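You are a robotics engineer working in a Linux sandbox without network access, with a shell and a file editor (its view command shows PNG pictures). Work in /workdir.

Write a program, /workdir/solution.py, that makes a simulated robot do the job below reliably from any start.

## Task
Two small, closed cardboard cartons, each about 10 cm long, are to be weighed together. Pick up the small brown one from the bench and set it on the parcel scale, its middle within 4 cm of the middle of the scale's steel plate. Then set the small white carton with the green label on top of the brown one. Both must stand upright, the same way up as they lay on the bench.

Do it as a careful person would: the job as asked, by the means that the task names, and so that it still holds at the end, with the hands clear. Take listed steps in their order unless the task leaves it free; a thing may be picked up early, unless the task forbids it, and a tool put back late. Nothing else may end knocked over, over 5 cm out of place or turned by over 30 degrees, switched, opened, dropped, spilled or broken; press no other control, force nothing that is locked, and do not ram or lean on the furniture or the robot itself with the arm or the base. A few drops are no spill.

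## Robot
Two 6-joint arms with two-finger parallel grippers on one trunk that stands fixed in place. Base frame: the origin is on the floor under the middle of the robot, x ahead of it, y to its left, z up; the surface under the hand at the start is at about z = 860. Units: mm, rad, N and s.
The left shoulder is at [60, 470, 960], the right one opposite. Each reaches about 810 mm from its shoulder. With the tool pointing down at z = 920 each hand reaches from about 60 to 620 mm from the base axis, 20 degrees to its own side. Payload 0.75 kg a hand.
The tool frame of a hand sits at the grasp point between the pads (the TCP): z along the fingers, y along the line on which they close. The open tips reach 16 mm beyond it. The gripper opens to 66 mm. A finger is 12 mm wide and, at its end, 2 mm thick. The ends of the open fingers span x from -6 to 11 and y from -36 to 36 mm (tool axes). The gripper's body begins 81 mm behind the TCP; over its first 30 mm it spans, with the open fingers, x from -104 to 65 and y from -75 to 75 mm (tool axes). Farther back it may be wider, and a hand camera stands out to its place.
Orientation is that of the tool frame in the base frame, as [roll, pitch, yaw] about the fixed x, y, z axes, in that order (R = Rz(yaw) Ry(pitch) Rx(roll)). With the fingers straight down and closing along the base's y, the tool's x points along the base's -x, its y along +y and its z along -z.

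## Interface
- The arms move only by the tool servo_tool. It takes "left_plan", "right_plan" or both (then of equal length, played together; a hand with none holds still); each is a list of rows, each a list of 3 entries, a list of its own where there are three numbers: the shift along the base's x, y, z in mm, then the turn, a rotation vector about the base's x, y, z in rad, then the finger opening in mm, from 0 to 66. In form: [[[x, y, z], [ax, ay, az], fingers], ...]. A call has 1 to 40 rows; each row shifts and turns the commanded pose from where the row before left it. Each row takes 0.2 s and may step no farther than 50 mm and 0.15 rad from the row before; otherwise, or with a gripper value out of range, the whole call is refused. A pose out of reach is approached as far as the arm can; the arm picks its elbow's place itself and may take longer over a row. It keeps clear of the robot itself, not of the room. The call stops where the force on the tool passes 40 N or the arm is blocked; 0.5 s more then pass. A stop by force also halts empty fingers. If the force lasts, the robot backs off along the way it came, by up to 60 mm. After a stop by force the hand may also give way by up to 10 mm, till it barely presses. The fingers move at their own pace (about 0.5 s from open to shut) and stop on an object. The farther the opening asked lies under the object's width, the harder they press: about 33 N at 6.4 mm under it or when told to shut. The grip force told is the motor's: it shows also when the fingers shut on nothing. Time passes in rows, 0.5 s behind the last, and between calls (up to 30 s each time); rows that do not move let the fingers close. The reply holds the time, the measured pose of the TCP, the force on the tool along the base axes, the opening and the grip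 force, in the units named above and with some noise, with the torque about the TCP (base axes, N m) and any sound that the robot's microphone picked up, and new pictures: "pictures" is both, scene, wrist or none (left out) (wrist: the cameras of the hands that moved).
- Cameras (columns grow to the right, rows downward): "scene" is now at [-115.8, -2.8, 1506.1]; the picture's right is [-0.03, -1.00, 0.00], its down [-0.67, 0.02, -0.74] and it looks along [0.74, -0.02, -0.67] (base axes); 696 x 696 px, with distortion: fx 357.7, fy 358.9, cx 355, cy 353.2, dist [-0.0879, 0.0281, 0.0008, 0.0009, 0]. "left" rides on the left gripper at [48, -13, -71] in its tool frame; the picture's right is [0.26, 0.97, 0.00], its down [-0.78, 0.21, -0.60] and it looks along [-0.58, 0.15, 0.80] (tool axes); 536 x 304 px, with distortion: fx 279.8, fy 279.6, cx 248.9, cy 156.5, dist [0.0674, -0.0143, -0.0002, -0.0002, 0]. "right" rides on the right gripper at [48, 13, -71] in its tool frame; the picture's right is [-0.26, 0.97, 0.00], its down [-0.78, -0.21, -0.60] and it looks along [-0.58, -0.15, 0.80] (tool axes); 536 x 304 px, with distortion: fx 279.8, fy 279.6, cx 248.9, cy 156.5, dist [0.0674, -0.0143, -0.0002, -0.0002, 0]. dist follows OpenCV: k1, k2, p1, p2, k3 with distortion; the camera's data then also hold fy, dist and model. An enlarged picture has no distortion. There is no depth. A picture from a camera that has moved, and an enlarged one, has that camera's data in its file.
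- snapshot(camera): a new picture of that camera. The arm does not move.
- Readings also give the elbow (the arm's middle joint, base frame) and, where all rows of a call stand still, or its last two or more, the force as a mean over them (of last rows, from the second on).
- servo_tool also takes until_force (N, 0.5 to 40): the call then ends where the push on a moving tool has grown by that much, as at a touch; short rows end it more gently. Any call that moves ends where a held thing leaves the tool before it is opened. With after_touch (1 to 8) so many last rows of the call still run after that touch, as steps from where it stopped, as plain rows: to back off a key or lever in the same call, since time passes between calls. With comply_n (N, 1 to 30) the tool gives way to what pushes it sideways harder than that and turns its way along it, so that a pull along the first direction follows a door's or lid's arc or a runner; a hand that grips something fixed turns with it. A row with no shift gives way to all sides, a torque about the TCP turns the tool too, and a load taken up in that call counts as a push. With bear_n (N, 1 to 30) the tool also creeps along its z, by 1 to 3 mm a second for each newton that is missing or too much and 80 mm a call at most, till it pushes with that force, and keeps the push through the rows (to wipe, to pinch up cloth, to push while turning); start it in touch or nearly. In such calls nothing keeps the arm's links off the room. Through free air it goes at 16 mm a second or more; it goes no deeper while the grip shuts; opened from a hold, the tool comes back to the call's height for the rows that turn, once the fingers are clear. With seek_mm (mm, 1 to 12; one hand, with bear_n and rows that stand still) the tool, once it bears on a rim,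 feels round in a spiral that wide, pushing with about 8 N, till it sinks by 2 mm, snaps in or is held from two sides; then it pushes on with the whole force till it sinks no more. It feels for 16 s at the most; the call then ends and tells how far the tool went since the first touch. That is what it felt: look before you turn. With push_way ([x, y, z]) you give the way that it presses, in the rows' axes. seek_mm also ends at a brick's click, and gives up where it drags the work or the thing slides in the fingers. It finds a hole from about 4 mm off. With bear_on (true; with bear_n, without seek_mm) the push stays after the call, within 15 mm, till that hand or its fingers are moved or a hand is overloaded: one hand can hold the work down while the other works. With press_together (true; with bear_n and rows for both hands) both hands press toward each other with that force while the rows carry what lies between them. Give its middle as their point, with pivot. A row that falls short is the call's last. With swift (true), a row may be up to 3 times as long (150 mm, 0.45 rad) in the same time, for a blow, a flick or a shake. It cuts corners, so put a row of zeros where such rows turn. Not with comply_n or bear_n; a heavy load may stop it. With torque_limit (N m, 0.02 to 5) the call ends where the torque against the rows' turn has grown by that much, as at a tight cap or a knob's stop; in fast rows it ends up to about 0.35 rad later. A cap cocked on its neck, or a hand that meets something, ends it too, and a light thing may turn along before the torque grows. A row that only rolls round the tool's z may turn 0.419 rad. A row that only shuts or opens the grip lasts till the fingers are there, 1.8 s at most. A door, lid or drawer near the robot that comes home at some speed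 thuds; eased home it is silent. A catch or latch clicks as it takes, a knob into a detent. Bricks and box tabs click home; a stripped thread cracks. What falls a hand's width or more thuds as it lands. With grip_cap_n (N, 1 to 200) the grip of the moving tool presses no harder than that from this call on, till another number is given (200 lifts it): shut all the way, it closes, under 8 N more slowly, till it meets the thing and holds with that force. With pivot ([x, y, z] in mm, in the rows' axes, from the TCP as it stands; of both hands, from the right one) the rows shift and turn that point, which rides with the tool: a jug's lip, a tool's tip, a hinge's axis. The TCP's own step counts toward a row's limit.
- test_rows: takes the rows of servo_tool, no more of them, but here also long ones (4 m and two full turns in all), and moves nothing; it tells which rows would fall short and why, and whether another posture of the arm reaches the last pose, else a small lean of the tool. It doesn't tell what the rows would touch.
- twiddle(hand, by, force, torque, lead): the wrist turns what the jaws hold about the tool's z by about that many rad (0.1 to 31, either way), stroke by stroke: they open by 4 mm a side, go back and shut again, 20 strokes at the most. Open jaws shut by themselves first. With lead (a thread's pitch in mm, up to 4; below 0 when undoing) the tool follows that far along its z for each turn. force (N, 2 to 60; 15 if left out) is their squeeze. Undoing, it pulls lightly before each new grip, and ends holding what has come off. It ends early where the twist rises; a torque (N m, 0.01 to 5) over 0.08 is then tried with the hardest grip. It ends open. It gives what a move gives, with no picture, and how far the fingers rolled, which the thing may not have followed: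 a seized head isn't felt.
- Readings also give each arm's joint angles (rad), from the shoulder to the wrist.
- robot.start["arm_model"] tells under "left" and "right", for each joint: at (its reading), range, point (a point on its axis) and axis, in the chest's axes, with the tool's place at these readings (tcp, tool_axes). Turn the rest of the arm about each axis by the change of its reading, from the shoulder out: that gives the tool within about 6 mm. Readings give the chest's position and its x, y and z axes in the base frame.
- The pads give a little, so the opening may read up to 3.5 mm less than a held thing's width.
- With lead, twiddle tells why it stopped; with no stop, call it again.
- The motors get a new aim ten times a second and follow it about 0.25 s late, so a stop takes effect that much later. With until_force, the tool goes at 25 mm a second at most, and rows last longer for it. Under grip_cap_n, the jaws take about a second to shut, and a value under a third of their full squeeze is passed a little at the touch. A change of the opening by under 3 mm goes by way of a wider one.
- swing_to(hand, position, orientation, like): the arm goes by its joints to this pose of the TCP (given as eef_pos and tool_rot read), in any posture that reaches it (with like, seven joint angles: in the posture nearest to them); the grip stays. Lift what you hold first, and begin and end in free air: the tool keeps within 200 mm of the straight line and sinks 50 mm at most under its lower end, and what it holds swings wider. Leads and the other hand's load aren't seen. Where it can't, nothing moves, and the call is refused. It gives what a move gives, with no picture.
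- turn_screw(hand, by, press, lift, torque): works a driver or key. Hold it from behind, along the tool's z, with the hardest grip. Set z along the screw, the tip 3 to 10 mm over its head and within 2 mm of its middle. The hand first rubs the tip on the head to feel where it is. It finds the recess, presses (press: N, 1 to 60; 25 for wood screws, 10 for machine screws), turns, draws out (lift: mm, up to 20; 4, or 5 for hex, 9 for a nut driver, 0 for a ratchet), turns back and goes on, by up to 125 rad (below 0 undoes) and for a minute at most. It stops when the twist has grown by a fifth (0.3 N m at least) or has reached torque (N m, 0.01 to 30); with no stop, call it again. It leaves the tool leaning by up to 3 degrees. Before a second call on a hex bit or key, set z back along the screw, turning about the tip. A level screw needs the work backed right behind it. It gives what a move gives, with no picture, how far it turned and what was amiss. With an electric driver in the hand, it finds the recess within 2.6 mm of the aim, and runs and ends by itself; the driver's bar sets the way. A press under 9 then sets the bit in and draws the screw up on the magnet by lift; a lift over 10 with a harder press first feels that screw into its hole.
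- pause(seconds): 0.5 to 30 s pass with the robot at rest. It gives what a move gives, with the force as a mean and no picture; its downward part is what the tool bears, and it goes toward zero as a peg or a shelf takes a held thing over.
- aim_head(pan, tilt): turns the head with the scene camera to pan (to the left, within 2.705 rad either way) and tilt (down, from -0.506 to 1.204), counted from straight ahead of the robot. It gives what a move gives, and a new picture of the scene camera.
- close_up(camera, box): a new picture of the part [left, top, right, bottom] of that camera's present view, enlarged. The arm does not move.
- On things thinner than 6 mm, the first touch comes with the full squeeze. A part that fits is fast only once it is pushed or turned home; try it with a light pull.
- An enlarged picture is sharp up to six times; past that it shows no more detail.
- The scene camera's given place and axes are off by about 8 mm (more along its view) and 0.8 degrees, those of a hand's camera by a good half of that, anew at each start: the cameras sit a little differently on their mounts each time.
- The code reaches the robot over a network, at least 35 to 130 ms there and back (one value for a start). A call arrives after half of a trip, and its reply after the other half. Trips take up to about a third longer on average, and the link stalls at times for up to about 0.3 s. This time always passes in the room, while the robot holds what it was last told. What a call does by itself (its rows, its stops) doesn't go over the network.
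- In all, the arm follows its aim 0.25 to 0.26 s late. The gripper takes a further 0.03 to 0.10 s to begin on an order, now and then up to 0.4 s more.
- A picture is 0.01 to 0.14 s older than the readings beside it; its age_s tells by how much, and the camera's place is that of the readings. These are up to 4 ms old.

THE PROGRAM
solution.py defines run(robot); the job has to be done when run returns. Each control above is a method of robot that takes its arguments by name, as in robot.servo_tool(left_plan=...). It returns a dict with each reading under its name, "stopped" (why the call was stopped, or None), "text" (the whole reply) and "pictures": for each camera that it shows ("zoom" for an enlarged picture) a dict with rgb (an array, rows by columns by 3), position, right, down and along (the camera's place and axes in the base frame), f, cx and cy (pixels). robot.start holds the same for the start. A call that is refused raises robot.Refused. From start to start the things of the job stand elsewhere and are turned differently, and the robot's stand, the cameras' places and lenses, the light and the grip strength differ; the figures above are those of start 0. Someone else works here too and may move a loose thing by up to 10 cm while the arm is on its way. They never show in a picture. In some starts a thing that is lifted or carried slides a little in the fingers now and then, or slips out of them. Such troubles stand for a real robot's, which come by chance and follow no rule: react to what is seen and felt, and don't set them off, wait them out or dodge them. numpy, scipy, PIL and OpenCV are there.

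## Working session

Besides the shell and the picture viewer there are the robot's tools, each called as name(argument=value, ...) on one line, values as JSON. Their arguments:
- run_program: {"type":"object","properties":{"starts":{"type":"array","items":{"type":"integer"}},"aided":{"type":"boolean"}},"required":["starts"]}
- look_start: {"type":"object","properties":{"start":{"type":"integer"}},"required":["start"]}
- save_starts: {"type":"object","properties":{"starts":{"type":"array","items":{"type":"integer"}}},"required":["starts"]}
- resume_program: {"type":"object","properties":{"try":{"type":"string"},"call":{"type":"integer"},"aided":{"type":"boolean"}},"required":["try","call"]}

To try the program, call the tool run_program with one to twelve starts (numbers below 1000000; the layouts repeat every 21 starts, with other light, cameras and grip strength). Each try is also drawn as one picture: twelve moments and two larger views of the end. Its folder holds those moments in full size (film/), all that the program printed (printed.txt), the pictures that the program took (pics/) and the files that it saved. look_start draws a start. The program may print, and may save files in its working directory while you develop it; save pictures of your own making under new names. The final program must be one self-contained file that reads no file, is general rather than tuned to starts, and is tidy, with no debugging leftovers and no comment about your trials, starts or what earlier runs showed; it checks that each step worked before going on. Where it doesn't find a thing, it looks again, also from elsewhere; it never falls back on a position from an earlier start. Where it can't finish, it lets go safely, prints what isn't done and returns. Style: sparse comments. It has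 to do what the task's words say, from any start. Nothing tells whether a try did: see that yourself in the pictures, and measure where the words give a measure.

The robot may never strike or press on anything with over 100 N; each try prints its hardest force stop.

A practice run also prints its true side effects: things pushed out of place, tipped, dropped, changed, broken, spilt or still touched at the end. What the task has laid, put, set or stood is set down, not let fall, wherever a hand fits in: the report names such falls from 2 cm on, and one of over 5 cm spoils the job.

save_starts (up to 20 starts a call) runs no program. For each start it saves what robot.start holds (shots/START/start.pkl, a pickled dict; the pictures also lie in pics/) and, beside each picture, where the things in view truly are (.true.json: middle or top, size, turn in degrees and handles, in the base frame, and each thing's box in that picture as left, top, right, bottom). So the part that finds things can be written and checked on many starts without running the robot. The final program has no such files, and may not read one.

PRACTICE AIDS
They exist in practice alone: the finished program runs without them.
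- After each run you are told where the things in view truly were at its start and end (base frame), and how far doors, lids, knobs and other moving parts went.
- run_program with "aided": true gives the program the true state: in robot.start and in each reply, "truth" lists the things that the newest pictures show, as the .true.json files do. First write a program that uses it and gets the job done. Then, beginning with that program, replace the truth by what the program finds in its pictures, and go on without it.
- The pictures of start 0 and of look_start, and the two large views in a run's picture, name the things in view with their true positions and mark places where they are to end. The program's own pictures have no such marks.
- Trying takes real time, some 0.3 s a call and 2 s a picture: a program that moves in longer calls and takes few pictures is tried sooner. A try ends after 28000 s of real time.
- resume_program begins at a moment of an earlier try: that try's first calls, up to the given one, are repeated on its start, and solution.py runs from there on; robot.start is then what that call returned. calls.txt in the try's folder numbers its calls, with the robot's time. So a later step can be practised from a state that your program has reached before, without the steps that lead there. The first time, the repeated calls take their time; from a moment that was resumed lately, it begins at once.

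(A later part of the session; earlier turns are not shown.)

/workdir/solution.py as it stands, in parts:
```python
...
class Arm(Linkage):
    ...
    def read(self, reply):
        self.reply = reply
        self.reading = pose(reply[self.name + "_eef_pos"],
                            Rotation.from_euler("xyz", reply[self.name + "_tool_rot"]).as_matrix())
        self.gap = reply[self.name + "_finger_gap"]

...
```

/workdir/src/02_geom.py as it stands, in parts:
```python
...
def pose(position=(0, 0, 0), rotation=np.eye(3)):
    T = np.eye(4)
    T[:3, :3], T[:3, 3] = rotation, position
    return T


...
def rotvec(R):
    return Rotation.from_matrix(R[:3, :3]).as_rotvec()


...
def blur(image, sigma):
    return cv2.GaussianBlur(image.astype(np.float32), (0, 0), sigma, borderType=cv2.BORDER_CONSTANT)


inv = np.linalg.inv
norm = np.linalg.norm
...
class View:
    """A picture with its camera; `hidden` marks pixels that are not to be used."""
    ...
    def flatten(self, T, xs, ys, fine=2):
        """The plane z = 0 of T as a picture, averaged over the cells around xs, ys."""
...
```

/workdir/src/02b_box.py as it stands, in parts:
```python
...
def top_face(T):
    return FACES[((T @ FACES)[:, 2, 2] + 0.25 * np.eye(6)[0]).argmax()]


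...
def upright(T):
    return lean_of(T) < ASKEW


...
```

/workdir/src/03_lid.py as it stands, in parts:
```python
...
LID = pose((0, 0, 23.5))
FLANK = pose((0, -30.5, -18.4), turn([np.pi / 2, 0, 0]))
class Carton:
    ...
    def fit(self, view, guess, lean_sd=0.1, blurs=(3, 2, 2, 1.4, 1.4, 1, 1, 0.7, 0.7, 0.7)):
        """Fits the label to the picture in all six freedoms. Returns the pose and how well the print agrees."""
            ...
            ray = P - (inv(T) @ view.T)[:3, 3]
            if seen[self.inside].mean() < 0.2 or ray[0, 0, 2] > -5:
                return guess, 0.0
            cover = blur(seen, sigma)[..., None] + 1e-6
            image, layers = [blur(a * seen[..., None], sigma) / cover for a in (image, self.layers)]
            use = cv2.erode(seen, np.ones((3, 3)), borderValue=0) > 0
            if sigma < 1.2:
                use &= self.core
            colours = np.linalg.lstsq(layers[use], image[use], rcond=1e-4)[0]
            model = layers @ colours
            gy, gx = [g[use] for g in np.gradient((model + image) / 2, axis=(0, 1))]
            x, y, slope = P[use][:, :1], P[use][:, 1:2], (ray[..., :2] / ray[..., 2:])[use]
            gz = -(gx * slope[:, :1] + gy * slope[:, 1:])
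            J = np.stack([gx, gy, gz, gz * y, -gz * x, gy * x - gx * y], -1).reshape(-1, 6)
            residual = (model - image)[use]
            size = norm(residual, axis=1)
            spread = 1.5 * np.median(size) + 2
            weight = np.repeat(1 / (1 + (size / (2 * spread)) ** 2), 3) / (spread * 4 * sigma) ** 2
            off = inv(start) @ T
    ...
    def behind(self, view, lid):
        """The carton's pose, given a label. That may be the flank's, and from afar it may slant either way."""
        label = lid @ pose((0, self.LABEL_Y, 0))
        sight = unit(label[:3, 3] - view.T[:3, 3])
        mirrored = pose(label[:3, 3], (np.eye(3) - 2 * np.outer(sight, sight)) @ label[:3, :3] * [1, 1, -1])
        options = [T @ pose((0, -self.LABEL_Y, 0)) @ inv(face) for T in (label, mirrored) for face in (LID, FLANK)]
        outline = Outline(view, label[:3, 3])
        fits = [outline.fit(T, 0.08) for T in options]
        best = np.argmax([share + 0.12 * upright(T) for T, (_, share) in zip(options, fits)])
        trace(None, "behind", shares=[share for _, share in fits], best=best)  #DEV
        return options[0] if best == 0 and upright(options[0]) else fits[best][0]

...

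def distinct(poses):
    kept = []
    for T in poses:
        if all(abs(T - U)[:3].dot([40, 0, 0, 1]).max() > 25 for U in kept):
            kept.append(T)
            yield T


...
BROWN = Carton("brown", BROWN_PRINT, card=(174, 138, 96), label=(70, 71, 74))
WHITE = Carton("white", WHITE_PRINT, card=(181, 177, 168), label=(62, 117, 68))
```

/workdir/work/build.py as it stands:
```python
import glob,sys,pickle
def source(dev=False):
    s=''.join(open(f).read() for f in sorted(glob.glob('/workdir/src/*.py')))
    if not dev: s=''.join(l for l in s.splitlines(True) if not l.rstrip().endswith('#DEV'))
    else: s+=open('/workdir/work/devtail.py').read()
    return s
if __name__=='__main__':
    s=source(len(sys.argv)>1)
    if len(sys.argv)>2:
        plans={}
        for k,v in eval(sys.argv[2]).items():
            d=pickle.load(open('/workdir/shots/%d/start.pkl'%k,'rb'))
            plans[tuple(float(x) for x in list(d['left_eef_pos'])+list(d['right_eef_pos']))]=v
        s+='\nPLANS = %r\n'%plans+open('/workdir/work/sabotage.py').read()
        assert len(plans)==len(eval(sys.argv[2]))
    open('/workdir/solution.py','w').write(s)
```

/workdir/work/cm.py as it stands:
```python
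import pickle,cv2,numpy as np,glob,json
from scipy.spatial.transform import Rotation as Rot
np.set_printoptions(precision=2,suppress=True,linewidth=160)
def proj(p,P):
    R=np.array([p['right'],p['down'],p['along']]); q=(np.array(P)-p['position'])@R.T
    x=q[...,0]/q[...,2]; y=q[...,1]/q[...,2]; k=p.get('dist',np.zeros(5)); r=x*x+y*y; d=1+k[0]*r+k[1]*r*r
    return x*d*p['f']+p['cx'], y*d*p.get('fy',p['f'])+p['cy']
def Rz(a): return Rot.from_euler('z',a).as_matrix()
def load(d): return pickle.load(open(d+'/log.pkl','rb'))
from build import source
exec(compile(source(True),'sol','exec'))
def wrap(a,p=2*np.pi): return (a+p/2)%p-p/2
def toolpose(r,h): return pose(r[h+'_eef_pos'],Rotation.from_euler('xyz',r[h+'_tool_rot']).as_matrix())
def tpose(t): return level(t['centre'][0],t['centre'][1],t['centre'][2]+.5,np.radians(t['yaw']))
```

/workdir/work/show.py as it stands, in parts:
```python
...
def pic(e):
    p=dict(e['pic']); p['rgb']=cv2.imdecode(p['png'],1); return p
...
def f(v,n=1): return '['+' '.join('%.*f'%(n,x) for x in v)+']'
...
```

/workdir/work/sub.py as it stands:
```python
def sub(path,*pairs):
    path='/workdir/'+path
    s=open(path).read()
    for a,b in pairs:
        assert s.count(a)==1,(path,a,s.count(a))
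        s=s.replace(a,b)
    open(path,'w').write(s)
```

```bash
cd /workdir && cat src/09_main.py; cat work/devtail.py work/sabotage.py work/ev.py
```

```text
OTHER = {BROWN: WHITE, WHITE: BROWN}


class Scene:
    """Where the plate and the cartons were last seen, and where they are expected."""

    def __init__(self, robot):
        self.head = Head(robot)
        self.seen, self.expected = {}, {}

    def __getitem__(self, thing):
        return self.seen[thing].T

    def note(self, thing, T, z, range_sd):
        old, new = self.seen.get(thing), Sighting(self.head, T, z, range_sd)
        if old not in self.head.sightings or abs(old.T - new.T)[:3].dot([50, 50, 0, 1]).max() > 6:
            self.head.sightings.append(new)
            self.seen[thing] = new
            self.head.calibrate()
        self.expected[thing] = self[thing]

    def feel(self, sighting, T):
        sighting.felt = T[:2, 3]
        self.head.calibrate()

    def beside_scale(self, T):
        return min(block.distance(T[:3, 3], 2) for block in scale_blocks(self["plate"]))

    def covered(self, carton):
        if carton not in self.seen or OTHER[carton] not in self.seen:
            return False
        offset = (self[OTHER[carton]] - self[carton])[:3, 3]
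        return offset[2] > 15 and norm(offset[:2]) < 75

    def find_plate(self):
        head, best = self.head, (None, np.zeros(4))
        if "plate" in self.expected:
            view = head.zoom(self.expected["plate"][:3, 3], 270)
            best = fit_plate(view, self.expected["plate"])
        if best[1].mean() < 0.7:
            guesses = [T for _, T in plate_candidates(head.view(), (480, -80), 330, np.arange(30) * np.pi / 30)[:4]]
            view = head.zoom(guesses[0][:3, 3], 270)
            best = max((fit_plate(view, T) for T in guesses), key=lambda item: item[1].mean())
        trace(self, "plate", T=best[0], found=best[1])  #DEV
        if best[1].mean() < 0.55:
            return False
        self.note("plate", face_panel(view, best[0]), PLATE_Z, 4)
        return True

    def resting_places(self, carton, T):
        """Poses on the line of sight to T at which the carton could rest, the nearest to T first."""
        slack, half = 50 if askew(T) else 5, half_height(settled(T))
        floors = [(BENCH_Z, lambda place: self.beside_scale(place) > -slack),
                  (PLATE_Z, lambda place: self.beside_scale(place) < slack)]
        if OTHER[carton] in self.seen:
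            other = carton_block(self[OTHER[carton]])
            floors.append((other.top, lambda place: other.distance(place[:3, 3], 2) < 15))
        places = [(*Sighting(self.head, T, z + half, 1).place(self.head.fix), bears) for z, bears in floors]
        return [place for place, _, bears in sorted(places, key=lambda item: abs(item[1])) if bears(place)]

    def accept(self, carton, T):
        places = self.resting_places(carton, T)
        trace(self, "found", name=carton.name, T=T, place=places[0] if places else None)  #DEV
        if places:
            self.note(carton, T, places[0][2, 3], 10 if upright(T) else 30)
        return bool(places)

    def find_label(self, carton, lids, reach):
        for guess in lids:
            view = self.head.zoom(guess[:3, 3], 70 + reach)
            lid, match = carton.search_near(view, guess, reach)
            trace(self, "lid", name=carton.name, T=lid, match=match)  #DEV
            if match > 0.8 and self.accept(carton, carton.behind(view, lid)):
                return True
        return False

    def find_level(self, carton):
        for y in (180, -180):
            centre = np.array([470, y, PLATE_Z + 10])
            for lid in carton.level_lids(self.head.zoom(centre, 330), centre):
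                if self.find_label(carton, [T @ LID for T in self.resting_places(carton, lid @ inv(LID))], 20):
                    return True
        return False

    def find_tumbled(self, carton):
        expected = self.expected[carton]
        view = self.head.zoom(expected[:3, 3], 210)
        if self.find_label(carton, carton.tilted_lids(view, expected[:3, 3]), 20):
            return True
        floors = [BENCH_Z] * int(self.beside_scale(expected) > -130) + [PLATE_Z] * int(self.beside_scale(expected) < 40)
        poses = [level(*expected[:2, 3], z + size_from(face)[2], yaw) @ inv(face)
                 for z in floors for face in FACES[::2] for yaw in np.arange(20) * np.pi / 20]
        outline = Outline(view, expected[:3, 3])
        if OTHER[carton] in self.seen:
            view.hidden = cv2.dilate(view.silhouette(carton_block(self[OTHER[carton]]).corners), np.ones((15, 15)))
        T, share = outline.search(poses, 140, 0.08)
        trace(self, "outline", name=carton.name, T=T, match=share)  #DEV
        return share > 0.65 and self.accept(carton, carton.facing(self.head.zoom(T[:3, 3], 80), T, expected))

    def find(self, carton, maybe_covered):
        known = carton in self.expected
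        return (known and self.find_label(carton, [self.expected[carton] @ LID], 50)
                or maybe_covered and self.covered(carton)
                or self.find_level(carton)
                or known and self.find_tumbled(carton))


class Job:
    def __init__(self, robot):
        self.arms = [Arm(robot, name) for name in SIDE]
        self.scene = Scene(robot)
        self.shunned = {arm: [] for arm in self.arms}
        self.margin = 0
        self.left_to_do = "the brown carton isn't on the scale, nor the white one on top of it"

    def run(self):
        for arm in self.arms:
            arm.park(None)
        self.survey(BROWN)
        for _ in range(24):
            carton, goal_ready = self.next_step()
            if carton is None:
                return
            landed = self.move(carton, goal_ready)
            self.survey(carton)
            if landed is not None and norm((landed - self.scene[carton])[:3, 3]) < 20:
                self.scene.feel(self.scene.seen[carton], landed)
        raise Failure("too many attempts")

    def next_step(self):
        """The carton to be moved next, if any, and whether its goal is ready for it."""
        scene = self.scene
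        plate, brown, white = scene["plate"], scene[BROWN], scene[WHITE]
        if upright(brown) and brown[2, 3] > PLATE_Z and norm((brown - plate)[:2, 3]) < 27:
            self.left_to_do = "the white carton doesn't stand on the brown one"
            stacked = upright(white) and scene.covered(BROWN) and norm((inv(brown) @ white)[:2, 3] / [22, 16]) < 1
            return None if stacked else WHITE, True
        self.left_to_do = "the brown carton isn't on the scale, nor the white one on top of it"
        return (WHITE, False) if scene.covered(BROWN) or scene.beside_scale(white) < -20 else (BROWN, True)

    def survey(self, last_moved):
        """Finds the plate and both cartons; what doesn't show is sought with the head turned, then with the hands."""
        scene = self.scene
        for pan in (None, 0.3, -0.3, 0.0):
            if pan is None:
                scene.head.snapshot()
            else:
                scene.head.aim(pan, 0.8)
            if not scene.find_plate():
                missing = "the scale"
                continue
            for carton in (last_moved, OTHER[last_moved]):
                if not (scene.find(carton, carton is not last_moved) or pan == 0 and self.seek_by_hand(carton)):
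                    missing = f"the {carton.name} carton"
                    break
            else:
                return
        raise Failure(f"I can't find {missing}")

    def seek_by_hand(self, carton):
        scene, room = self.scene, self.room(carton)
        for arm in self.arms:
            for y in (280, 40):
                lookout = pose((340, y * SIDE[arm.name], 1110), DOWN)
                if not arm.travel(lookout, room):
                    break
                view = arm.look()
                for guess in carton.level_lids(view, np.r_[lookout[:2, 3] + [200, 0], PLATE_Z]):
                    lid, match = carton.search_near(view, guess, 30)
                    T = arm.sight(carton, settled(carton.behind(view, lid)), 30) if match > 0.8 else None
                    if T is not None:
                        scene.seen[carton], scene.expected[carton] = Sighting(scene.head, T, T[2, 3], np.inf), T
                        arm.park(room.including(carton_block(T)))
                        return True
            arm.park(room)
        return False

    def room(self, carton):
        """The bench as it is without this carton."""
        scene = self.scene
        blocks = {thing: carton_block(scene[thing]) for thing in OTHER if thing in scene.seen}
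        ignored = [placed(arm.home, HAND_POINTS) for arm in self.arms] + [block.corners for block in blocks.values()]
        blocks.pop(carton, None)
        return Room(scene.head.view(), scale_blocks(scene["plate"]) + list(blocks.values()), ignored, self.margin)

    def plan(self, carton, goal_ready, room):
        """The next move, and the thing that its place is counted from."""
        scene = self.scene
        planner = Planner(self.arms, room, scene[carton], self.shunned)
        base = BROWN if carton is WHITE and goal_ready else "plate"
        if not lid_up(scene[carton]):
            moves = planner.rolls()
        elif base is BROWN:
            goals = np.array([scene[base] @ level(0, 0, 1.5 * CARTON[2], yaw) for yaw in YAWS])
            moves = planner.deliveries(goals, 4 * np.sqrt(abs(np.sin(YAWS))), (30,), goal_ready)
        else:
            goals = np.array([scene[base] @ level(0, 0, CARTON[2], yaw) for yaw in YAWS])
            moves = planner.deliveries(goals, 0 * YAWS, (30, 75), goal_ready)
        move = min(moves, key=lambda move: move.cost, default=None)
        if move is None or not np.isfinite(move.cost):
            raise Failure(f"the {carton.name} carton or its goal is out of reach")
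        return move, base

    def move(self, carton, goal_ready):
        """One pick and place towards the carton's goal. Returns its pose if it was set down flat."""
        scene, room = self.scene, self.room(carton)
        move, base = self.plan(carton, goal_ready, room)
        arm, sighting, T = move.arm, scene.seen[carton], scene[carton]
        place = inv(scene[base]) @ move.place
        print(f"The {arm.name} arm takes the {carton.name} carton {move.purpose}.")
        trace(arm, "move", move=move._replace(arm=None), lid=T)  #DEV
        seen, held = self.look_at(move, carton, T, room), None
        if seen is not None and self.believe(sighting, seen):
            room = self.room(carton)
            held = self.pick(move._replace(grasp=refit(move, room, seen)), carton, seen)
        else:
            print(f"The {carton.name} carton isn't where it was expected.")
        if held is None:
            self.shunned[arm].append(T @ move.face @ grasp_pose(*move.grasp))
            arm.park(room.including(carton_block(T)))
            return None
        self.margin = 0
        T, set_down = self.put(arm, carton, held, [scene[base] @ place, seen], room)
        flat = levelled(T)
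        scene.expected[carton] = shifted(flat, (room.height(T[None, :3, 3], 0)[0] + half_height(flat) - T[2, 3]) * UP)
        arm.park(room.including(carton_block(scene.expected[carton])))
        return T if set_down and not askew(T) else None

    def believe(self, sighting, seen):
        """Whether head and hand saw the carton at the same place. If so, the hand's view corrects the head's."""
        scene = self.scene
        if sighting not in scene.head.sightings:
            return True
        # Someone may have moved it; a large difference counts as the head's error only when it comes up again.
        if norm((seen - sighting.T)[:2, 3]) > 28 and not sighting.doubted:
            sighting.doubted = True
            return False
        if not askew(seen):
            scene.feel(sighting, seen)
        return True

    def look_at(self, move, carton, T, room):
        """Brings the hand's camera over the carton. Returns its pose as seen from there, or None."""
        arm, tool = move.arm, shifted(grasp_pose(*move.grasp), 85 * UP)
        eye = (tool @ arm.camera.nominal)[:3, 3]
        back = np.clip(eye[2] * np.tan(min(move.grasp.tilt + 0.45, 1.2)) + eye[0], -40, 80)
        if arm.travel(T @ move.face @ shifted(tool, (-back, 0, 0)), room.including(carton_block(T))):
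            return arm.sight(carton, T, 60)
        return None

    def pick(self, move, carton, T):
        """Grasps the carton, steered by the hand's camera. Returns its pose in the tool, or None."""
        arm, offset = move.arm, grasp_pose(*move.grasp)
        way, tips = way_out(offset), placed(offset, HAND_POINTS[:4])[:, 2].min()
        width = size_from(move.face)[1]
        for clearance in (30, 18) + (8,) * 6:
            above = move.face @ shifted(offset, way * (clearance - tips) / way[2])
            if not arm.settle(T @ above, (4, 1, 4), 3 if clearance == 8 else 1):
                return arm.let_go(30)
            T = arm.sight(carton, T, 30)
            if T is None:
                print(f"The hand's camera lost the {carton.name} carton.")
                return arm.let_go(30)
            miss = (inv(T @ above) @ arm.tool)[:3, 3]
            trace(arm, "miss", miss=miss, clearance=clearance)  #DEV
            if clearance == 8 and abs(miss[1]) < 0.2 * (OPEN - width) and norm(miss) < 6:
                break
        if not arm.press_on(T @ move.face @ offset, 8):
            arm.relax()
            depth = -(inv(T @ move.face) @ arm.tool)[2, 3]
            trace(arm, "blocked", note=(depth, move.grasp))  #DEV
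            if depth < max(move.grasp.depth - 8, SHALLOW - 3):
                print(f"The fingers don't get round the {carton.name} carton.")
                self.margin = min(self.margin + 4, 12)
                return arm.let_go(70)
        arm.grip(0)
        if abs(arm.gap - width + 1.5) > 5:
            print(f"The fingers missed the {carton.name} carton.")
            return arm.let_go(70)
        # The pads square the carton up and centre it.
        face = inv(arm.tool) @ T @ move.face
        face = pose(face[:3, 3] * [1, 0, 1], turn(np.cross(face[:3, 1], [0, 1, 0])) @ face[:3, :3])
        return arm.inspect(carton, face @ inv(move.face))

    def carry(self, arm, carton, held, place, room):
        """Carries the carton to above the place in stages. Returns whether it got there, and its pose in the tool."""
        for _ in range(12):
            load = apply(held, carton_block(np.eye(4)).corners)
            way = arm.route(arm.target, shifted(place @ inv(held), CLEARANCE * UP), room, load)
            arrived = arm.follow(way, 24, 0.1, longest=5)
            if not arm.holding:
                break
            held = arm.inspect(carton, held)
            if arrived:
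                return True, held
        return False, held

    def put(self, arm, carton, held, places, room):
        """Sets the held carton down on the first of the places that it gets to.

        Returns where it left the hand, and whether that was meant."""
        arm.settle(shifted(arm.target, CLEARANCE * UP), 8, 2)
        for place in places:
            if not arm.holding:
                break
            arrived, held = self.carry(arm, carton, held, place, room)
            if arrived:
                arm.settle(shifted(place @ inv(held), 16 * UP), 2.5, 3)
                break
        if arm.holding:
            arm.set_down(held)
        T, set_down = arm.tool @ held, arm.holding
        if not set_down:
            print(f"The {carton.name} carton slipped out.")
        arm.let_go(60)
        return T, set_down

    def give_up(self):
        """Sets down what is still held and draws the hands back."""
        for arm in self.arms:
            with suppress(arm.robot.Refused):
                arm.restart()
                if arm.holding:
                    arm.set_down(np.eye(4))
                if not arm.parked:
                    arm.let_go(80)


def run(robot):
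    job = Job(robot)
    try:
        job.run()
        print("Done: the white carton stands on the brown one, on the scale.")
    except (Failure, robot.Refused) as failure:
        print(f"Not done: {job.left_to_do} ({failure}).")
        job.give_up()


import pickle, time, traceback
np.set_printoptions(precision=2, suppress=True, linewidth=170)
LOG = []
STATE = {"n": 0, "truth": None, "pic": None, "clock": 0}


def trace(who, tag, **kw):
    e = dict(tag=tag, call=STATE["n"], clock=STATE["clock"], truth=STATE["truth"], **kw)
    if isinstance(who, Arm):
        e.update(arm=who.name, reading=who.reading, aim=who.aim, sag=who.sag.copy(), stiff=who.stiffness.copy(), command=who.command, sense=who.sense.copy(), skew=who.skew, gap=who.gap,
                 force=who.reply.get(who.name + "_contact_force"), joints=who.reply.get(who.name + "_joint angles"),
                 stopped=who.reply.get("stopped"), text=who.reply.get("text"), cam=who.camera.error)
    elif who is not None:
        e.update(fix=who.head.fix)
    if "view" in e:
        v = e.pop("view")
        e.update(viewT=v.T, hidden=cv2.imencode(".png", v.hidden)[1])
    if tag in ("sight", "inspect", "lid", "plate", "outline", "found"):
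        e["pic"] = STATE["pic"]
    LOG.append(e)


class Spy:
    def __init__(self, robot):
        self.robot, self.start, self.Refused = robot, robot.start, robot.Refused

    def __getattr__(self, name):
        def call(**kw):
            r = getattr(self.robot, name)(**kw)
            STATE["n"] += 1
            STATE["clock"] = r.get("clock")
            if r.get("pictures"):
                STATE["truth"] = r.get("truth")
                STATE["pic"] = list(r["pictures"].values())[0]
                if "scene" in r["pictures"]:
                    LOG.append(dict(tag="scene", call=STATE["n"], clock=STATE["clock"], truth=STATE["truth"], pic=STATE["pic"]))
            return r
        return call


_run = run


def run(robot):
    t = time.process_time()
    try:
        _run(Spy(robot))
    except Exception:
        traceback.print_exc()
        print(traceback.format_exc())
    print("cpu %.0f calls %d" % (time.process_time() - t, STATE["n"]))
    done = {}
    for e in LOG:
        if e.get("pic") is not None and "rgb" in e["pic"]:
            if id(e["pic"]) not in done:
                p = dict(e["pic"])
                p["png"] = cv2.imencode(".png", np.asarray(p.pop("rgb"), np.uint8))[1]
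                done[id(e["pic"])] = (p, e["pic"])
            e["pic"] = done[id(e["pic"])][0]
        if "move" in e:
            e["move"] = dict(e["move"]._asdict(), grasp=tuple(e["move"].grasp))
        if "note" in e:
            e["note"] = str(e["note"])
    pickle.dump(LOG, open("log.pkl", "wb"))


_put, _init = Job.put, Job.__init__


def _init2(self, robot):
    _init(self, robot)
    key = min(PLANS, key=lambda k: norm(np.subtract(k, robot.start["left_eef_pos"] + robot.start["right_eef_pos"]
                                                    if isinstance(robot.start["left_eef_pos"], list) else
                                                    np.r_[robot.start["left_eef_pos"], robot.start["right_eef_pos"]])))
    self.specs = list(PLANS[key])
    print("SABOTAGE", self.specs)


def _put2(self, arm, carton, held, places, room):
    spec = self.specs.pop(0) if self.specs else None
    if spec is None:
        return _put(self, arm, carton, held, places, room)
    if spec == "quit":
        raise Failure("quit")
    print("sabotage", spec)
    arm.settle(shifted(arm.target, CLEARANCE * UP), 8, 2)
    before = levelled(arm.tool @ held)
    face = top_face(before)
    if spec[0] == "edge":
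        P = self.scene["plate"]
        sides = [P @ level(0, 0, 0, k * np.pi / 2) @ pose((PLATE[k % 2] / 2 + spec[1], 0, 0)) for k in range(4)]
        S = min(sides, key=lambda S: norm(S[:2, 3] - [330, 100]))
        options = [S @ level(0, dy, 30, spec[2] + k * np.pi) for k in (0, 1) for dy in (-40, 0, 40)]
    elif spec[0] == "at":
        options = [shifted(before, np.array(spec[1]) - before[:3, 3])]
    else:
        options = []
        for yaw in YAWS:
            T = level(340, 110, 0, yaw) @ pose(rotation=turn(spec[1])) @ inv(face)
            options.append(shifted(T, (BENCH_Z + half_height(T) + spec[2] - T[2, 3]) * UP))
    place = min(options, key=lambda T: arm.strain((T @ inv(held))[None])[0] + room.crowding(placed((T @ inv(held))[None], HAND_POINTS))[0])
    arrived, held = self.carry(arm, carton, held, place, room)
    if spec[0] == "r" and spec[2] == 0:
        arm.settle(shifted(place @ inv(held), 16 * UP), 4, 2)
        arm.set_down(held)
    else:
        arm.settle(place @ inv(held), 4, 2)
    arm.let_go(60)
    return level(*place[:3, 3], yaw_of(place @ face)) @ inv(face), False


Job.put, Job.__init__ = _put2, _init2
import sys; sys.path.insert(0,'work')
from show import *
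def events(d):
    L=load(d); s=''; 
    last=None
    for e in L:
        if e['tag']=='scene':
            C=[(x['centre'],x['yaw'],x['tilt']) for x in cartons(e)]; P=[x['top'] for x in e['truth'] if 'top' in x and x['name']=='parcel scale'] if e['truth'] else []
            t=' '.join('(%d,%d,%d %d%s)'%(*c,y,' T%d'%k if k else '') for c,y,k in C)+(' P%d,%d'%tuple(P[0][:2]) if P else '')
            if t!=last and e['call']>3: s+='\n  %d %s'%(e['call'],t)
            last=t
        if e['tag']=='move': s+=' >%s t%.0f'%(e['arm'][0].upper(),np.degrees(e['move']['grasp'][0]))
        if e['tag']=='inspect':
            D=inv(e['expected'])@e['T']; s+=' i(%.2f %.0fmm %.0fd)'%(e['match'],norm(D[:3,3]),np.degrees(norm(rotvec(D))))
        if e.get('stopped') and e['tag']=='play': s+=' STOP[%s %s]'%('slip' if 'left the' in e['stopped'] else 'force',f(e['reading'][:3,3],0))
    print(d,s)
if __name__=='__main__':
    for d in sys.argv[1:]: events(d)
```

```bash
cd /workdir && cat work/show.py; ls runs | tail -20; python work/show.py runs/015_start10 sight,miss,move 200 230
```

```text
import sys; sys.path.insert(0,'work')
from cm import *
def pic(e):
    p=dict(e['pic']); p['rgb']=cv2.imdecode(p['png'],1); return p
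def cartons(e): return [x for x in (e['truth'] or []) if x['name']=='spares carton']
def near(e,T):
    C=[tpose(x) for x in cartons(e)]
    return min(C,key=lambda c:norm(c[:3,3]-T[:3,3])) if C else None
def f(v,n=1): return '['+' '.join('%.*f'%(n,x) for x in v)+']'
def show(d,tags=None,lo=0,hi=1e9):
  for e in load(d):
    t=e['tag']
    if (tags and t not in tags) or not lo<=e['call']<=hi or t=='scene': continue
    s='%d %s '%(e['call'],t)
    if t in('play','grip'):
        s+='%s z%s lag%s s%s F%s g%.1f %s'%(e['arm'][0],f(e['reading'][:3,3]),f(e['aim'][:3,3]-e['reading'][:3,3]),''.join('-o+'[int(k*2)] for k in e['sense'])+f(e['sag'][:3]*1e3,0)+f(e['stiff'][:,1:3].T.ravel(),1),f(e['force'],0),e['gap'],e['stopped'] or '')
    elif t=='sight':
        G=near(e,e['T']); s+='m%.2f d%s rot%s'%(e['match'],f(e['T'][:3,3]-e['expected'][:3,3]),f(np.degrees(rotvec(e['T']@inv(e['expected'])))))
        if G is not None: s+=' true%s'%f(G[:3,3],0)
    elif t=='inspect':
        D=inv(e['expected'])@e['T']; s+='m%.2f d%s rot%s y%.1f'%(e['match'],f(D[:3,3]),f(np.degrees(rotvec(D))),e['T'][1,3])
        s+=' '+str([(x['centre'],x['yaw'],x['tilt']) for x in cartons(e)])
    elif t=='miss': s+='%s c%d'%(f(e['miss']),e['clearance'])
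    elif t=='lid': s+='%s m%.2f %s'%(e['name'],e['match'],f(e['T'][:3,3],0))
    elif t=='behind': s+='%s %d'%(f(e['shares'],2),e['best'])
    elif t in('found','outline'):
        T=e.get('place'); T=e['T'] if T is None else T; G=near(e,T); s+='%s m%.2f %s up%s'%(e['name'],e.get('match',1),f(T[:3,3],0),f(e['T'][2,:3],2))
        if G is not None: s+=' err%s raw%s %.1f'%(f(T[:3,3]-G[:3,3],0),f(e['T'][:3,3]-G[:3,3],0),np.degrees(wrap(yaw_of(e['T'])-yaw_of(G))))
    elif t=='guess': s+='%.2f %s'%(e['score'],f(e['T'][:3,3],0))
    elif t=='plate': s+='%s %s'%(f(e['T'][:3,3],0),f(e['found'],2))
    elif t=='move':
        m=e['move']; G=near(e,e['lid']); s+='%s c%.1f t%.0f s%d d%d l%.1f from%s to%s %.0f'%(e['arm'],m['cost'],np.degrees(m['grasp'][0]),*m['grasp'][1:],f(e['lid'][:3,3],0),f(m['place'][:3,3],0),np.degrees(yaw_of(m['place'])))
    else: s+=str({k:v for k,v in e.items() if k in('note',)})
    print(s)
if __name__=='__main__':
    a=sys.argv; show(a[1],a[2].split(',') if len(a)>2 and a[2]!='-' else None,*map(int,a[3:]))
011_start1
011_start17
011_start2
011_start5
011_start6
012_start10
012_start4
012_start7
012_start8
012_start9
013_start10
013_start8
014_start0
014_start10
014_start4
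014_start7
015_start10
015_start12
015_start4
015_start7
202 move right c4.2 t35 s10 d18 l0.0 from[354 117 882] to[490 -161 938] -111
204 sight m0.93 d[1.3 -2.0 -3.5] rot[0.1 0.0 -2.6] true[353 118 882]
206 sight m0.94 d[0.2 -1.0 1.5] rot[0.0 0.0 -0.4] true[353 118 882]
206 miss [2.3 2.6 5.1] c30
208 sight m0.93 d[0.4 0.4 -0.1] rot[0.1 -0.0 0.0] true[353 118 882]
208 miss [-0.9 1.8 -0.7] c18
210 sight m0.81 d[2.6 2.5 -1.6] rot[1.2 -0.3 0.2] true[353 118 882]
210 miss [0.4 2.5 -2.0] c8
213 sight m0.76 d[2.5 4.6 -2.6] rot[2.5 1.6 1.2] true[353 118 882]
223 move right c4.4 t25 s-20 d18 l0.0 from[354 117 882] to[490 -161 938] -171
225 sight m0.95 d[-1.4 -3.0 -4.6] rot[-1.4 -0.3 -0.1] true[353 118 882]
227 sight m0.94 d[0.8 0.1 0.7] rot[0.2 -0.0 -0.1] true[353 118 882]
227 miss [1.3 3.8 1.4] c30
229 sight m0.92 d[0.5 0.2 0.1] rot[-0.1 0.1 0.0] true[353 118 882]
229 miss [0.9 2.9 3.4] c18
```

```bash
cd /workdir && cat work/cm.py && cat > work/vis.py <<'EOF'
import sys; sys.path.insert(0,'work')
from show import *
import glob
rows=[]
for d in sorted(glob.glob('runs/01[345]_*')):
    try: L=load(d)
    except Exception as ex: print(d,ex); continue
    mv=None
    for i,e in enumerate(L):
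        if e['tag']=='move': mv=e['move']
        if e['tag']=='sight' and mv is not None and 'hidden' in e:
            v=View(pic(e),e['viewT']); v.hidden=cv2.imdecode(e['hidden'],0)
            T=e['expected']
            face=[F for F in (LID,FLANK) if F[:3,2]@top_face(T)[:3,2]>0.9]
            if not face: continue
            _,seen=v.flatten(T@face[0]@pose((0,18.9,0)),BROWN.XS,BROWN.YS,1)
            text=(abs(BROWN.YS)<7)[:,None]&(abs(BROWN.XS)<38)
            c=[x['clearance'] for x in L[i+1:i+2] if x['tag']=='miss']
            rows.append((seen[text].mean(),e['match'],norm(e['T'][:3,3]-T[:3,3]),np.degrees(norm(rotvec(e['T']@inv(T)))),c,np.degrees(mv['grasp'][0]).round(),mv['grasp'][1],d[5:],e['call']))
for r in sorted(rows)[:40]: print('%.2f m%.2f d%.1f r%.1f'%r[:4],*r[4:])
print(len(rows))
EOF
python work/vis.py
```

```text
import pickle,cv2,numpy as np,glob,json
from scipy.spatial.transform import Rotation as Rot
np.set_printoptions(precision=2,suppress=True,linewidth=160)
def proj(p,P):
    R=np.array([p['right'],p['down'],p['along']]); q=(np.array(P)-p['position'])@R.T
    x=q[...,0]/q[...,2]; y=q[...,1]/q[...,2]; k=p.get('dist',np.zeros(5)); r=x*x+y*y; d=1+k[0]*r+k[1]*r*r
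    return x*d*p['f']+p['cx'], y*d*p.get('fy',p['f'])+p['cy']
def Rz(a): return Rot.from_euler('z',a).as_matrix()
def load(d): return pickle.load(open(d+'/log.pkl','rb'))
from build import source
exec(compile(source(True),'sol','exec'))
def wrap(a,p=2*np.pi): return (a+p/2)%p-p/2
def toolpose(r,h): return pose(r[h+'_eef_pos'],Rotation.from_euler('xyz',r[h+'_tool_rot']).as_matrix())
def tpose(t): return level(t['centre'][0],t['centre'][1],t['centre'][2]+.5,np.radians(t['yaw']))
0.70 m0.98 d0.6 r0.1 [18] 40.0 10 014_start10 194
0.70 m0.98 d0.4 r0.5 [30] 40.0 10 014_start10 192
0.79 m0.97 d0.8 r0.3 [8] 40.0 10 014_start10 196
0.84 m0.98 d3.2 r0.4 [30] 35.0 10 013_start10 142
0.86 m0.94 d1.8 r0.4 [30] 35.0 10 015_start10 206
0.87 m0.98 d0.9 r0.6 [30] 0.0 0 015_start4 115
0.88 m0.99 d1.1 r0.5 [30] 0.0 0 014_start4 150
0.88 m0.99 d0.2 r0.3 [18] 0.0 0 014_start4 152
0.88 m0.99 d1.6 r0.3 [30] 0.0 0 014_start4 13
0.88 m0.95 d0.8 r0.3 [18] 35.0 10 013_start10 144
0.89 m0.98 d0.5 r0.2 [18] 0.0 0 015_start4 117
0.89 m0.99 d0.4 r0.5 [30] 0.0 0 015_start4 20
0.89 m0.96 d5.0 r0.5 [30] 30.0 0 014_start10 68
0.89 m0.93 d0.6 r0.1 [18] 35.0 10 015_start10 208
0.90 m0.99 d0.5 r0.1 [18] 0.0 0 014_start4 15
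0.90 m0.96 d1.3 r0.5 [30] -5.0 0 015_start12 13
0.90 m0.97 d0.2 r0.4 [8] 0.0 0 015_start4 119
0.91 m0.98 d0.5 r0.2 [8] 0.0 0 014_start4 154
0.91 m0.99 d0.3 r0.3 [18] 0.0 0 015_start4 22
0.91 m0.94 d0.6 r0.4 [18] -5.0 0 015_start12 15
0.91 m0.99 d0.6 r0.3 [30] 25.0 -10 013_start10 55
0.92 m0.99 d0.1 r0.3 [8] 0.0 0 015_start4 24
0.92 m0.95 d0.9 r0.3 [18] 30.0 0 014_start10 70
0.93 m0.98 d0.1 r0.1 [18] 25.0 -10 013_start10 57
0.93 m0.94 d0.5 r0.4 [8] -5.0 0 015_start12 17
0.93 m0.99 d0.3 r0.3 [8] 0.0 0 014_start4 17
0.94 m0.93 d0.4 r0.3 [8] 35.0 10 013_start10 146
0.95 m0.99 d0.3 r0.3 [18] 0.0 0 015_start7 15
0.95 m0.99 d0.5 r0.3 [18] 0.0 0 015_start7 95
0.96 m0.99 d1.3 r0.6 [30] 0.0 0 015_start7 93
0.97 m0.99 d0.5 r0.1 [18] 0.0 0 014_start7 15
0.97 m0.99 d4.5 r1.9 [] -30.0 0 013_start8 56
0.97 m0.99 d0.7 r0.3 [8] 0.0 0 015_start7 17
0.98 m0.98 d1.1 r0.8 [8] -30.0 0 013_start8 62
0.98 m0.81 d3.9 r1.2 [8] 35.0 10 015_start10 210
0.98 m0.90 d1.7 r0.5 [8] 30.0 0 014_start10 72
0.98 m0.76 d5.9 r3.2 [] 35.0 10 015_start10 213
0.98 m0.97 d0.3 r0.2 [18] 40.0 -10 014_start0 35
0.98 m0.97 d0.4 r0.3 [30] 40.0 -10 014_start0 33
0.99 m0.99 d1.2 r1.2 [18] -30.0 0 013_start8 60
127
```

```bash
cd /workdir && cat > work/v1.py <<'EOF'
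import sys; sys.path.insert(0,'work')
from show import *
d=sys.argv[1]; calls=list(map(int,sys.argv[2:]))
out=[]
for e in load(d):
    if e['tag']=='sight' and e['call'] in calls:
        v=View(pic(e),e['viewT']); v.hidden=cv2.imdecode(e['hidden'],0)
        im=v.rgb.astype(np.uint8).copy()
        cs,_=cv2.findContours(v.hidden,cv2.RETR_LIST,cv2.CHAIN_APPROX_NONE); cv2.drawContours(im,cs,-1,(255,0,0),1)
        fl,seen=v.flatten(e['expected']@LID@pose((0,18.9,0)),np.arange(-55,55,.25),np.arange(-20,18,.25),1)
        fl=fl[::-1].astype(np.uint8); pad=np.zeros((304,440,3),np.uint8); pad[:fl.shape[0]]=fl
        out.append(np.hstack([im,pad]))
cv2.imwrite('/tmp/v.png',np.vstack(out)[...,::-1])
EOF
python work/v1.py runs/015_start10 208 210 213
```

```text
(no output)
```

View /tmp/v.png

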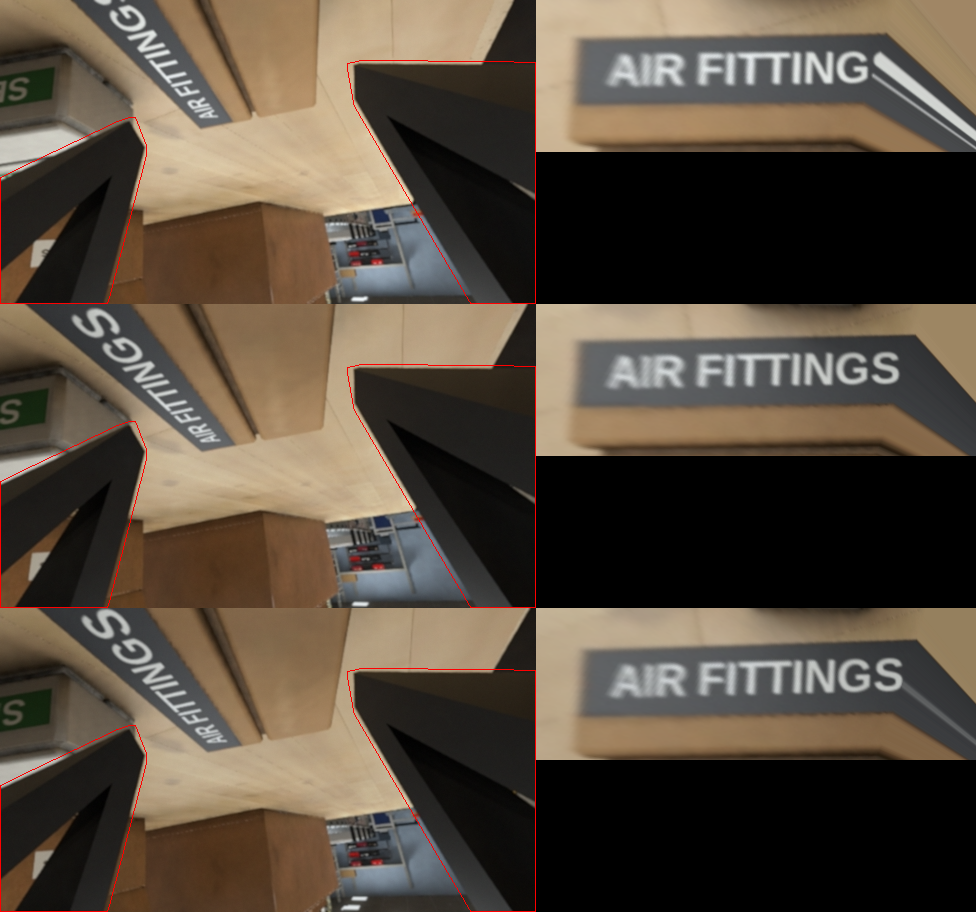

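```bash
cd /workdir && cat > work/v2.py <<'EOF'
import sys; sys.path.insert(0,'work')
from show import *
d=sys.argv[1]; calls=list(map(int,sys.argv[2:]))
out=[]
for e in load(d):
    if e['tag']=='sight' and e['call'] in calls:
        v=View(pic(e),e['viewT']); v.hidden=cv2.imdecode(e['hidden'],0)
        g=e['expected']@LID
        print(e['call'],'eye',(inv(g)@v.T)[:3,3], 'f',v.f,v.dist, 'age',e['pic'].get('age_s'))
        for sd in (0.025,0.1):
          for bl in ((3, 2, 2, 1.4, 1.4, 1, 1, 0.7, 0.7, 0.7),(3,3,3,2,2,2,2,1.4,1.4,1.4,1.4,1,1,1,1,1,.7,.7,.7,.7,.7),(1.4,1,1,.7,.7,.7)):
            T,m=BROWN.fit(v,g,sd,bl); D=inv(g)@T
            print(sd,len(bl),'%.2f'%m,f(D[:3,3]),f(np.degrees(rotvec(D))))
        fl,seen=v.flatten(T@pose((0,18.9,0)),np.arange(-47.5,48,.125),np.arange(-12.5,11,.125),1)
        ink=cv2.resize(BROWN.layers[...,0],fl.shape[1::-1],interpolation=cv2.INTER_LINEAR)
        fl=fl.astype(np.uint8).copy()
        cs,_=cv2.findContours((ink>.5).astype(np.uint8),cv2.RETR_LIST,cv2.CHAIN_APPROX_NONE); cv2.drawContours(fl,cs,-1,(255,0,0),1)
        out.append(fl[::-1])
cv2.imwrite('/tmp/v.png',np.vstack(out)[...,::-1])
EOF
python work/v2.py runs/015_start10 204 208 210 213
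```

```text
204 eye [139.86 -28.19  83.46] f [279.8 279.6] [ 0.07 -0.01 -0.   -0.    0.  ] age 0.018
0.025 10 0.93 [-0.1 2.5 -4.6] [-0.4 0.6 -2.4]
0.025 21 0.93 [1.6 1.9 -3.6] [0.0 0.1 -2.6]
0.025 6 0.63 [-6.2 2.6 -4.6] [0.1 -2.1 -3.8]
0.1 10 0.70 [-1.2 1.1 -1.2] [-1.6 -4.4 -4.9]
0.1 21 0.93 [1.5 1.9 -3.7] [0.1 0.2 -2.6]
0.1 6 0.67 [-0.7 0.7 -0.8] [-0.8 -3.9 -4.6]
208 eye [ 76.51 -13.76  61.6 ] f [279.8 279.6] [ 0.07 -0.01 -0.   -0.    0.  ] age 0.02
0.025 10 0.93 [-0.4 0.3 -0.1] [0.0 0.1 0.0]
0.025 21 0.60 [-16.6 4.9 -8.2] [0.1 -1.2 -1.4]
0.025 6 0.93 [-0.4 0.2 -0.1] [0.0 0.1 0.0]
0.1 10 0.93 [-0.6 0.4 -0.3] [-0.1 0.2 0.1]
0.1 21 0.53 [-23.2 9.0 -13.7] [-2.8 2.4 0.7]
0.1 6 0.93 [-0.4 0.3 -0.1] [0.1 0.1 0.0]
210 eye [ 73.27 -12.94  50.62] f [279.8 279.6] [ 0.07 -0.01 -0.   -0.    0.  ] age 0.026
0.025 10 0.54 [-20.8 8.2 -10.4] [-0.3 1.0 0.0]
0.025 21 0.48 [-32.3 13.2 -17.2] [-0.4 2.6 1.2]
0.025 6 0.81 [-1.1 1.1 -0.5] [0.3 0.4 -0.4]
0.1 10 0.53 [-23.6 9.5 -12.2] [-0.4 1.9 0.7]
0.1 21 0.40 [-43.6 19.5 -25.1] [-3.1 7.5 5.7]
0.1 6 0.81 [-1.4 1.2 -0.9] [0.7 0.6 -0.2]
213 eye [ 74.61 -11.99  51.32] f [279.8 279.6] [ 0.07 -0.01 -0.   -0.    0.  ] age 0.047
0.025 10 0.52 [-22.8 8.0 -12.3] [-0.4 1.3 1.0]
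0.025 21 0.47 [-32.9 12.0 -18.1] [-0.5 2.4 1.9]
0.025 6 0.83 [1.4 -0.8 1.0] [0.0 -0.7 -0.3]
0.1 10 0.41 [-32.0 13.4 -19.9] [-1.4 6.4 4.9]
0.1 21 0.40 [-41.8 16.8 -24.2] [-3.4 6.5 5.5]
0.1 6 0.83 [1.7 -0.9 1.3] [0.1 -0.9 -0.4]
```

View /tmp/v.png

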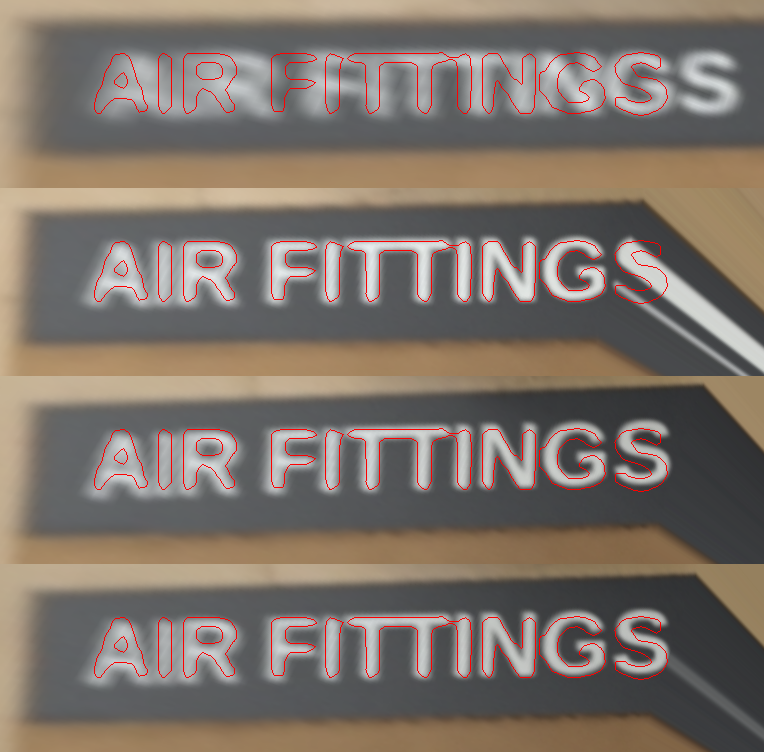

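```bash
cd /workdir && cp -r src src_v3 && cat > /tmp/e.py <<'EOF'
import sys; sys.path.insert(0,'work')
from sub import sub
sub('src/03_lid.py',
("""            colours = np.linalg.lstsq(layers[use], image[use], rcond=1e-4)[0]
            model = layers @ colours
""","""            image = unshaded(image, layers @ np.linalg.lstsq(layers[use], image[use], rcond=1e-4)[0], use)
            colours = np.linalg.lstsq(layers[use], image[use], rcond=1e-4)[0]
            model = layers @ colours
"""),
("""def distinct(poses):""","""def unshaded(image, model, use):
    \"\"\"Evens out the brightness along the label, since the hand's shadow may fall on one end.\"\"\"
    both, alone = [blur((a * model * use[..., None]).sum((0, 2))[None], 12) + 1e-6 for a in (image, model)]
    return image / (both / alone).clip(0.3, 3)[..., None]


def distinct(poses):"""),
("""        best = np.argmax([share + 0.12 * upright(T) for T, (_, share) in zip(options, fits)])
""","""        best = np.argmax([share for _, share in fits] + 0.12 * upright(options[0]) * np.eye(4)[0])
"""))
EOF
python /tmp/e.py && python work/v2.py runs/015_start10 204 208 210 213
cat > work/v3.py <<'EOF'
import sys; sys.path.insert(0,'work')
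import show
from show import *
import glob
old={}; exec(compile(''.join(l for f in sorted(glob.glob('src_v3/*.py')) for l in open(f) if not l.rstrip().endswith('#DEV')),'o','exec'),old)
R=[];N=[]
for d in sorted(glob.glob('runs/01[345]_*')):
    L=load(d); mv=None
    for i,e in enumerate(L):
        if e['tag']=='sight' and 'hidden' in e:
            v=View(pic(e),e['viewT']); v.hidden=cv2.imdecode(e['hidden'],0)
            T=e['expected']
            face=[F for F in (LID,FLANK) if F[:3,2]@top_face(T)[:3,2]>0.9]
            if not face or norm((e['T']-T)[:3,3])>6.5: continue
            r=[]
            for C in ((old['BROWN'],old['WHITE']),(BROWN,WHITE)):
                fs=sorted([c.fit(v,T@face[0],0.025) for c in C],key=lambda x:-x[1])
                r+=[fs[0][1],fs[1][1],norm((fs[0][0]-T@face[0])[:3,3])]
            R.append(r+[d[5:],e['call']])
A=np.array([r[:6] for r in R]); print(len(A)); print(np.percentile(A,[0,5,25,50,95,100],axis=0))
for r in R:
    if r[3]<.92 or r[0]<.9: print(np.round(r[:6],2),r[6:])
EOF
python work/v3.py
```

```text
204 eye [139.86 -28.19  83.46] f [279.8 279.6] [ 0.07 -0.01 -0.   -0.    0.  ] age 0.018
0.025 10 0.95 [2.4 1.6 -3.0] [-0.2 -0.0 -2.4]
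0.025 21 0.95 [2.3 1.6 -3.1] [-0.2 -0.0 -2.4]
0.025 6 0.56 [-2.5 1.4 -2.5] [-0.1 -1.5 -3.5]
0.1 10 0.95 [2.6 1.5 -2.9] [-0.3 -0.1 -2.5]
0.1 21 0.95 [2.4 1.6 -3.0] [-0.3 -0.0 -2.4]
0.1 6 0.60 [1.8 -0.1 1.3] [-2.8 -3.2 -4.4]
208 eye [ 76.51 -13.76  61.6 ] f [279.8 279.6] [ 0.07 -0.01 -0.   -0.    0.  ] age 0.02
0.025 10 0.98 [0.4 0.0 0.6] [-0.4 -0.2 0.3]
0.025 21 0.98 [0.4 0.0 0.6] [-0.4 -0.3 0.3]
0.025 6 0.98 [0.4 0.0 0.6] [-0.4 -0.3 0.3]
0.1 10 0.98 [0.5 -0.0 0.7] [-0.5 -0.3 0.3]
0.1 21 0.98 [0.5 -0.0 0.7] [-0.5 -0.3 0.3]
0.1 6 0.98 [0.5 -0.0 0.7] [-0.5 -0.3 0.3]
210 eye [ 73.27 -12.94  50.62] f [279.8 279.6] [ 0.07 -0.01 -0.   -0.    0.  ] age 0.026
0.025 10 0.96 [0.3 0.6 0.5] [-0.1 -0.2 0.3]
0.025 21 0.96 [0.4 0.6 0.5] [-0.0 -0.2 0.3]
0.025 6 0.96 [0.3 0.6 0.5] [-0.1 -0.2 0.3]
0.1 10 0.96 [0.4 0.6 0.5] [-0.1 -0.2 0.3]
0.1 21 0.96 [0.4 0.6 0.5] [-0.0 -0.2 0.3]
0.1 6 0.96 [0.4 0.6 0.5] [-0.1 -0.2 0.3]
213 eye [ 74.61 -11.99  51.32] f [279.8 279.6] [ 0.07 -0.01 -0.   -0.    0.  ] age 0.047
0.025 10 0.96 [2.9 -1.3 2.1] [-0.4 -1.4 0.2]
0.025 21 0.96 [3.0 -1.3 2.2] [-0.4 -1.4 0.2]
0.025 6 0.96 [2.9 -1.3 2.1] [-0.4 -1.4 0.2]
0.1 10 0.96 [3.1 -1.4 2.4] [-0.6 -1.5 0.1]
0.1 21 0.96 [3.2 -1.4 2.4] [-0.6 -1.5 0.1]
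0.1 6 0.96 [3.1 -1.4 2.4] [-0.6 -1.5 0.1]
111
[[ 0.    0.    0.    0.    0.    0.  ]
 [ 0.89  0.    0.11  0.95  0.12  0.14]
 [ 0.95  0.34  0.31  0.97  0.37  0.37]
 [ 0.98  0.39  0.6   0.99  0.41  0.73]
 [ 0.99  0.51  5.12  1.    0.54  4.53]
 [ 1.    0.61 27.13  1.    0.61  5.67]]
[0. 0. 0. 0. 0. 0.] ['014_start0', 15]
[0.91 0.48 3.62 0.91 0.48 3.62] ['014_start0', 31]
[0.9  0.4  0.9  0.97 0.43 0.32] ['014_start10', 72]
[0.89 0.44 1.19 0.95 0.43 1.21] ['014_start10', 108]
[0. 0. 0. 0. 0. 0.] ['015_start10', 96]
[ 0.54  0.38 24.62  0.96  0.42  0.84] ['015_start10', 210]
[ 0.52  0.37 27.13  0.96  0.39  3.82] ['015_start10', 213]
[0. 0. 0. 0. 0. 0.] ['015_start10', 225]
[0.89 0.39 1.01 0.96 0.4  1.63] ['015_start10', 232]
```

```bash
cd /workdir && python work/build.py dev && python -c "import ast;ast.parse(open('solution.py').read())"
```

```text
(no output)
```

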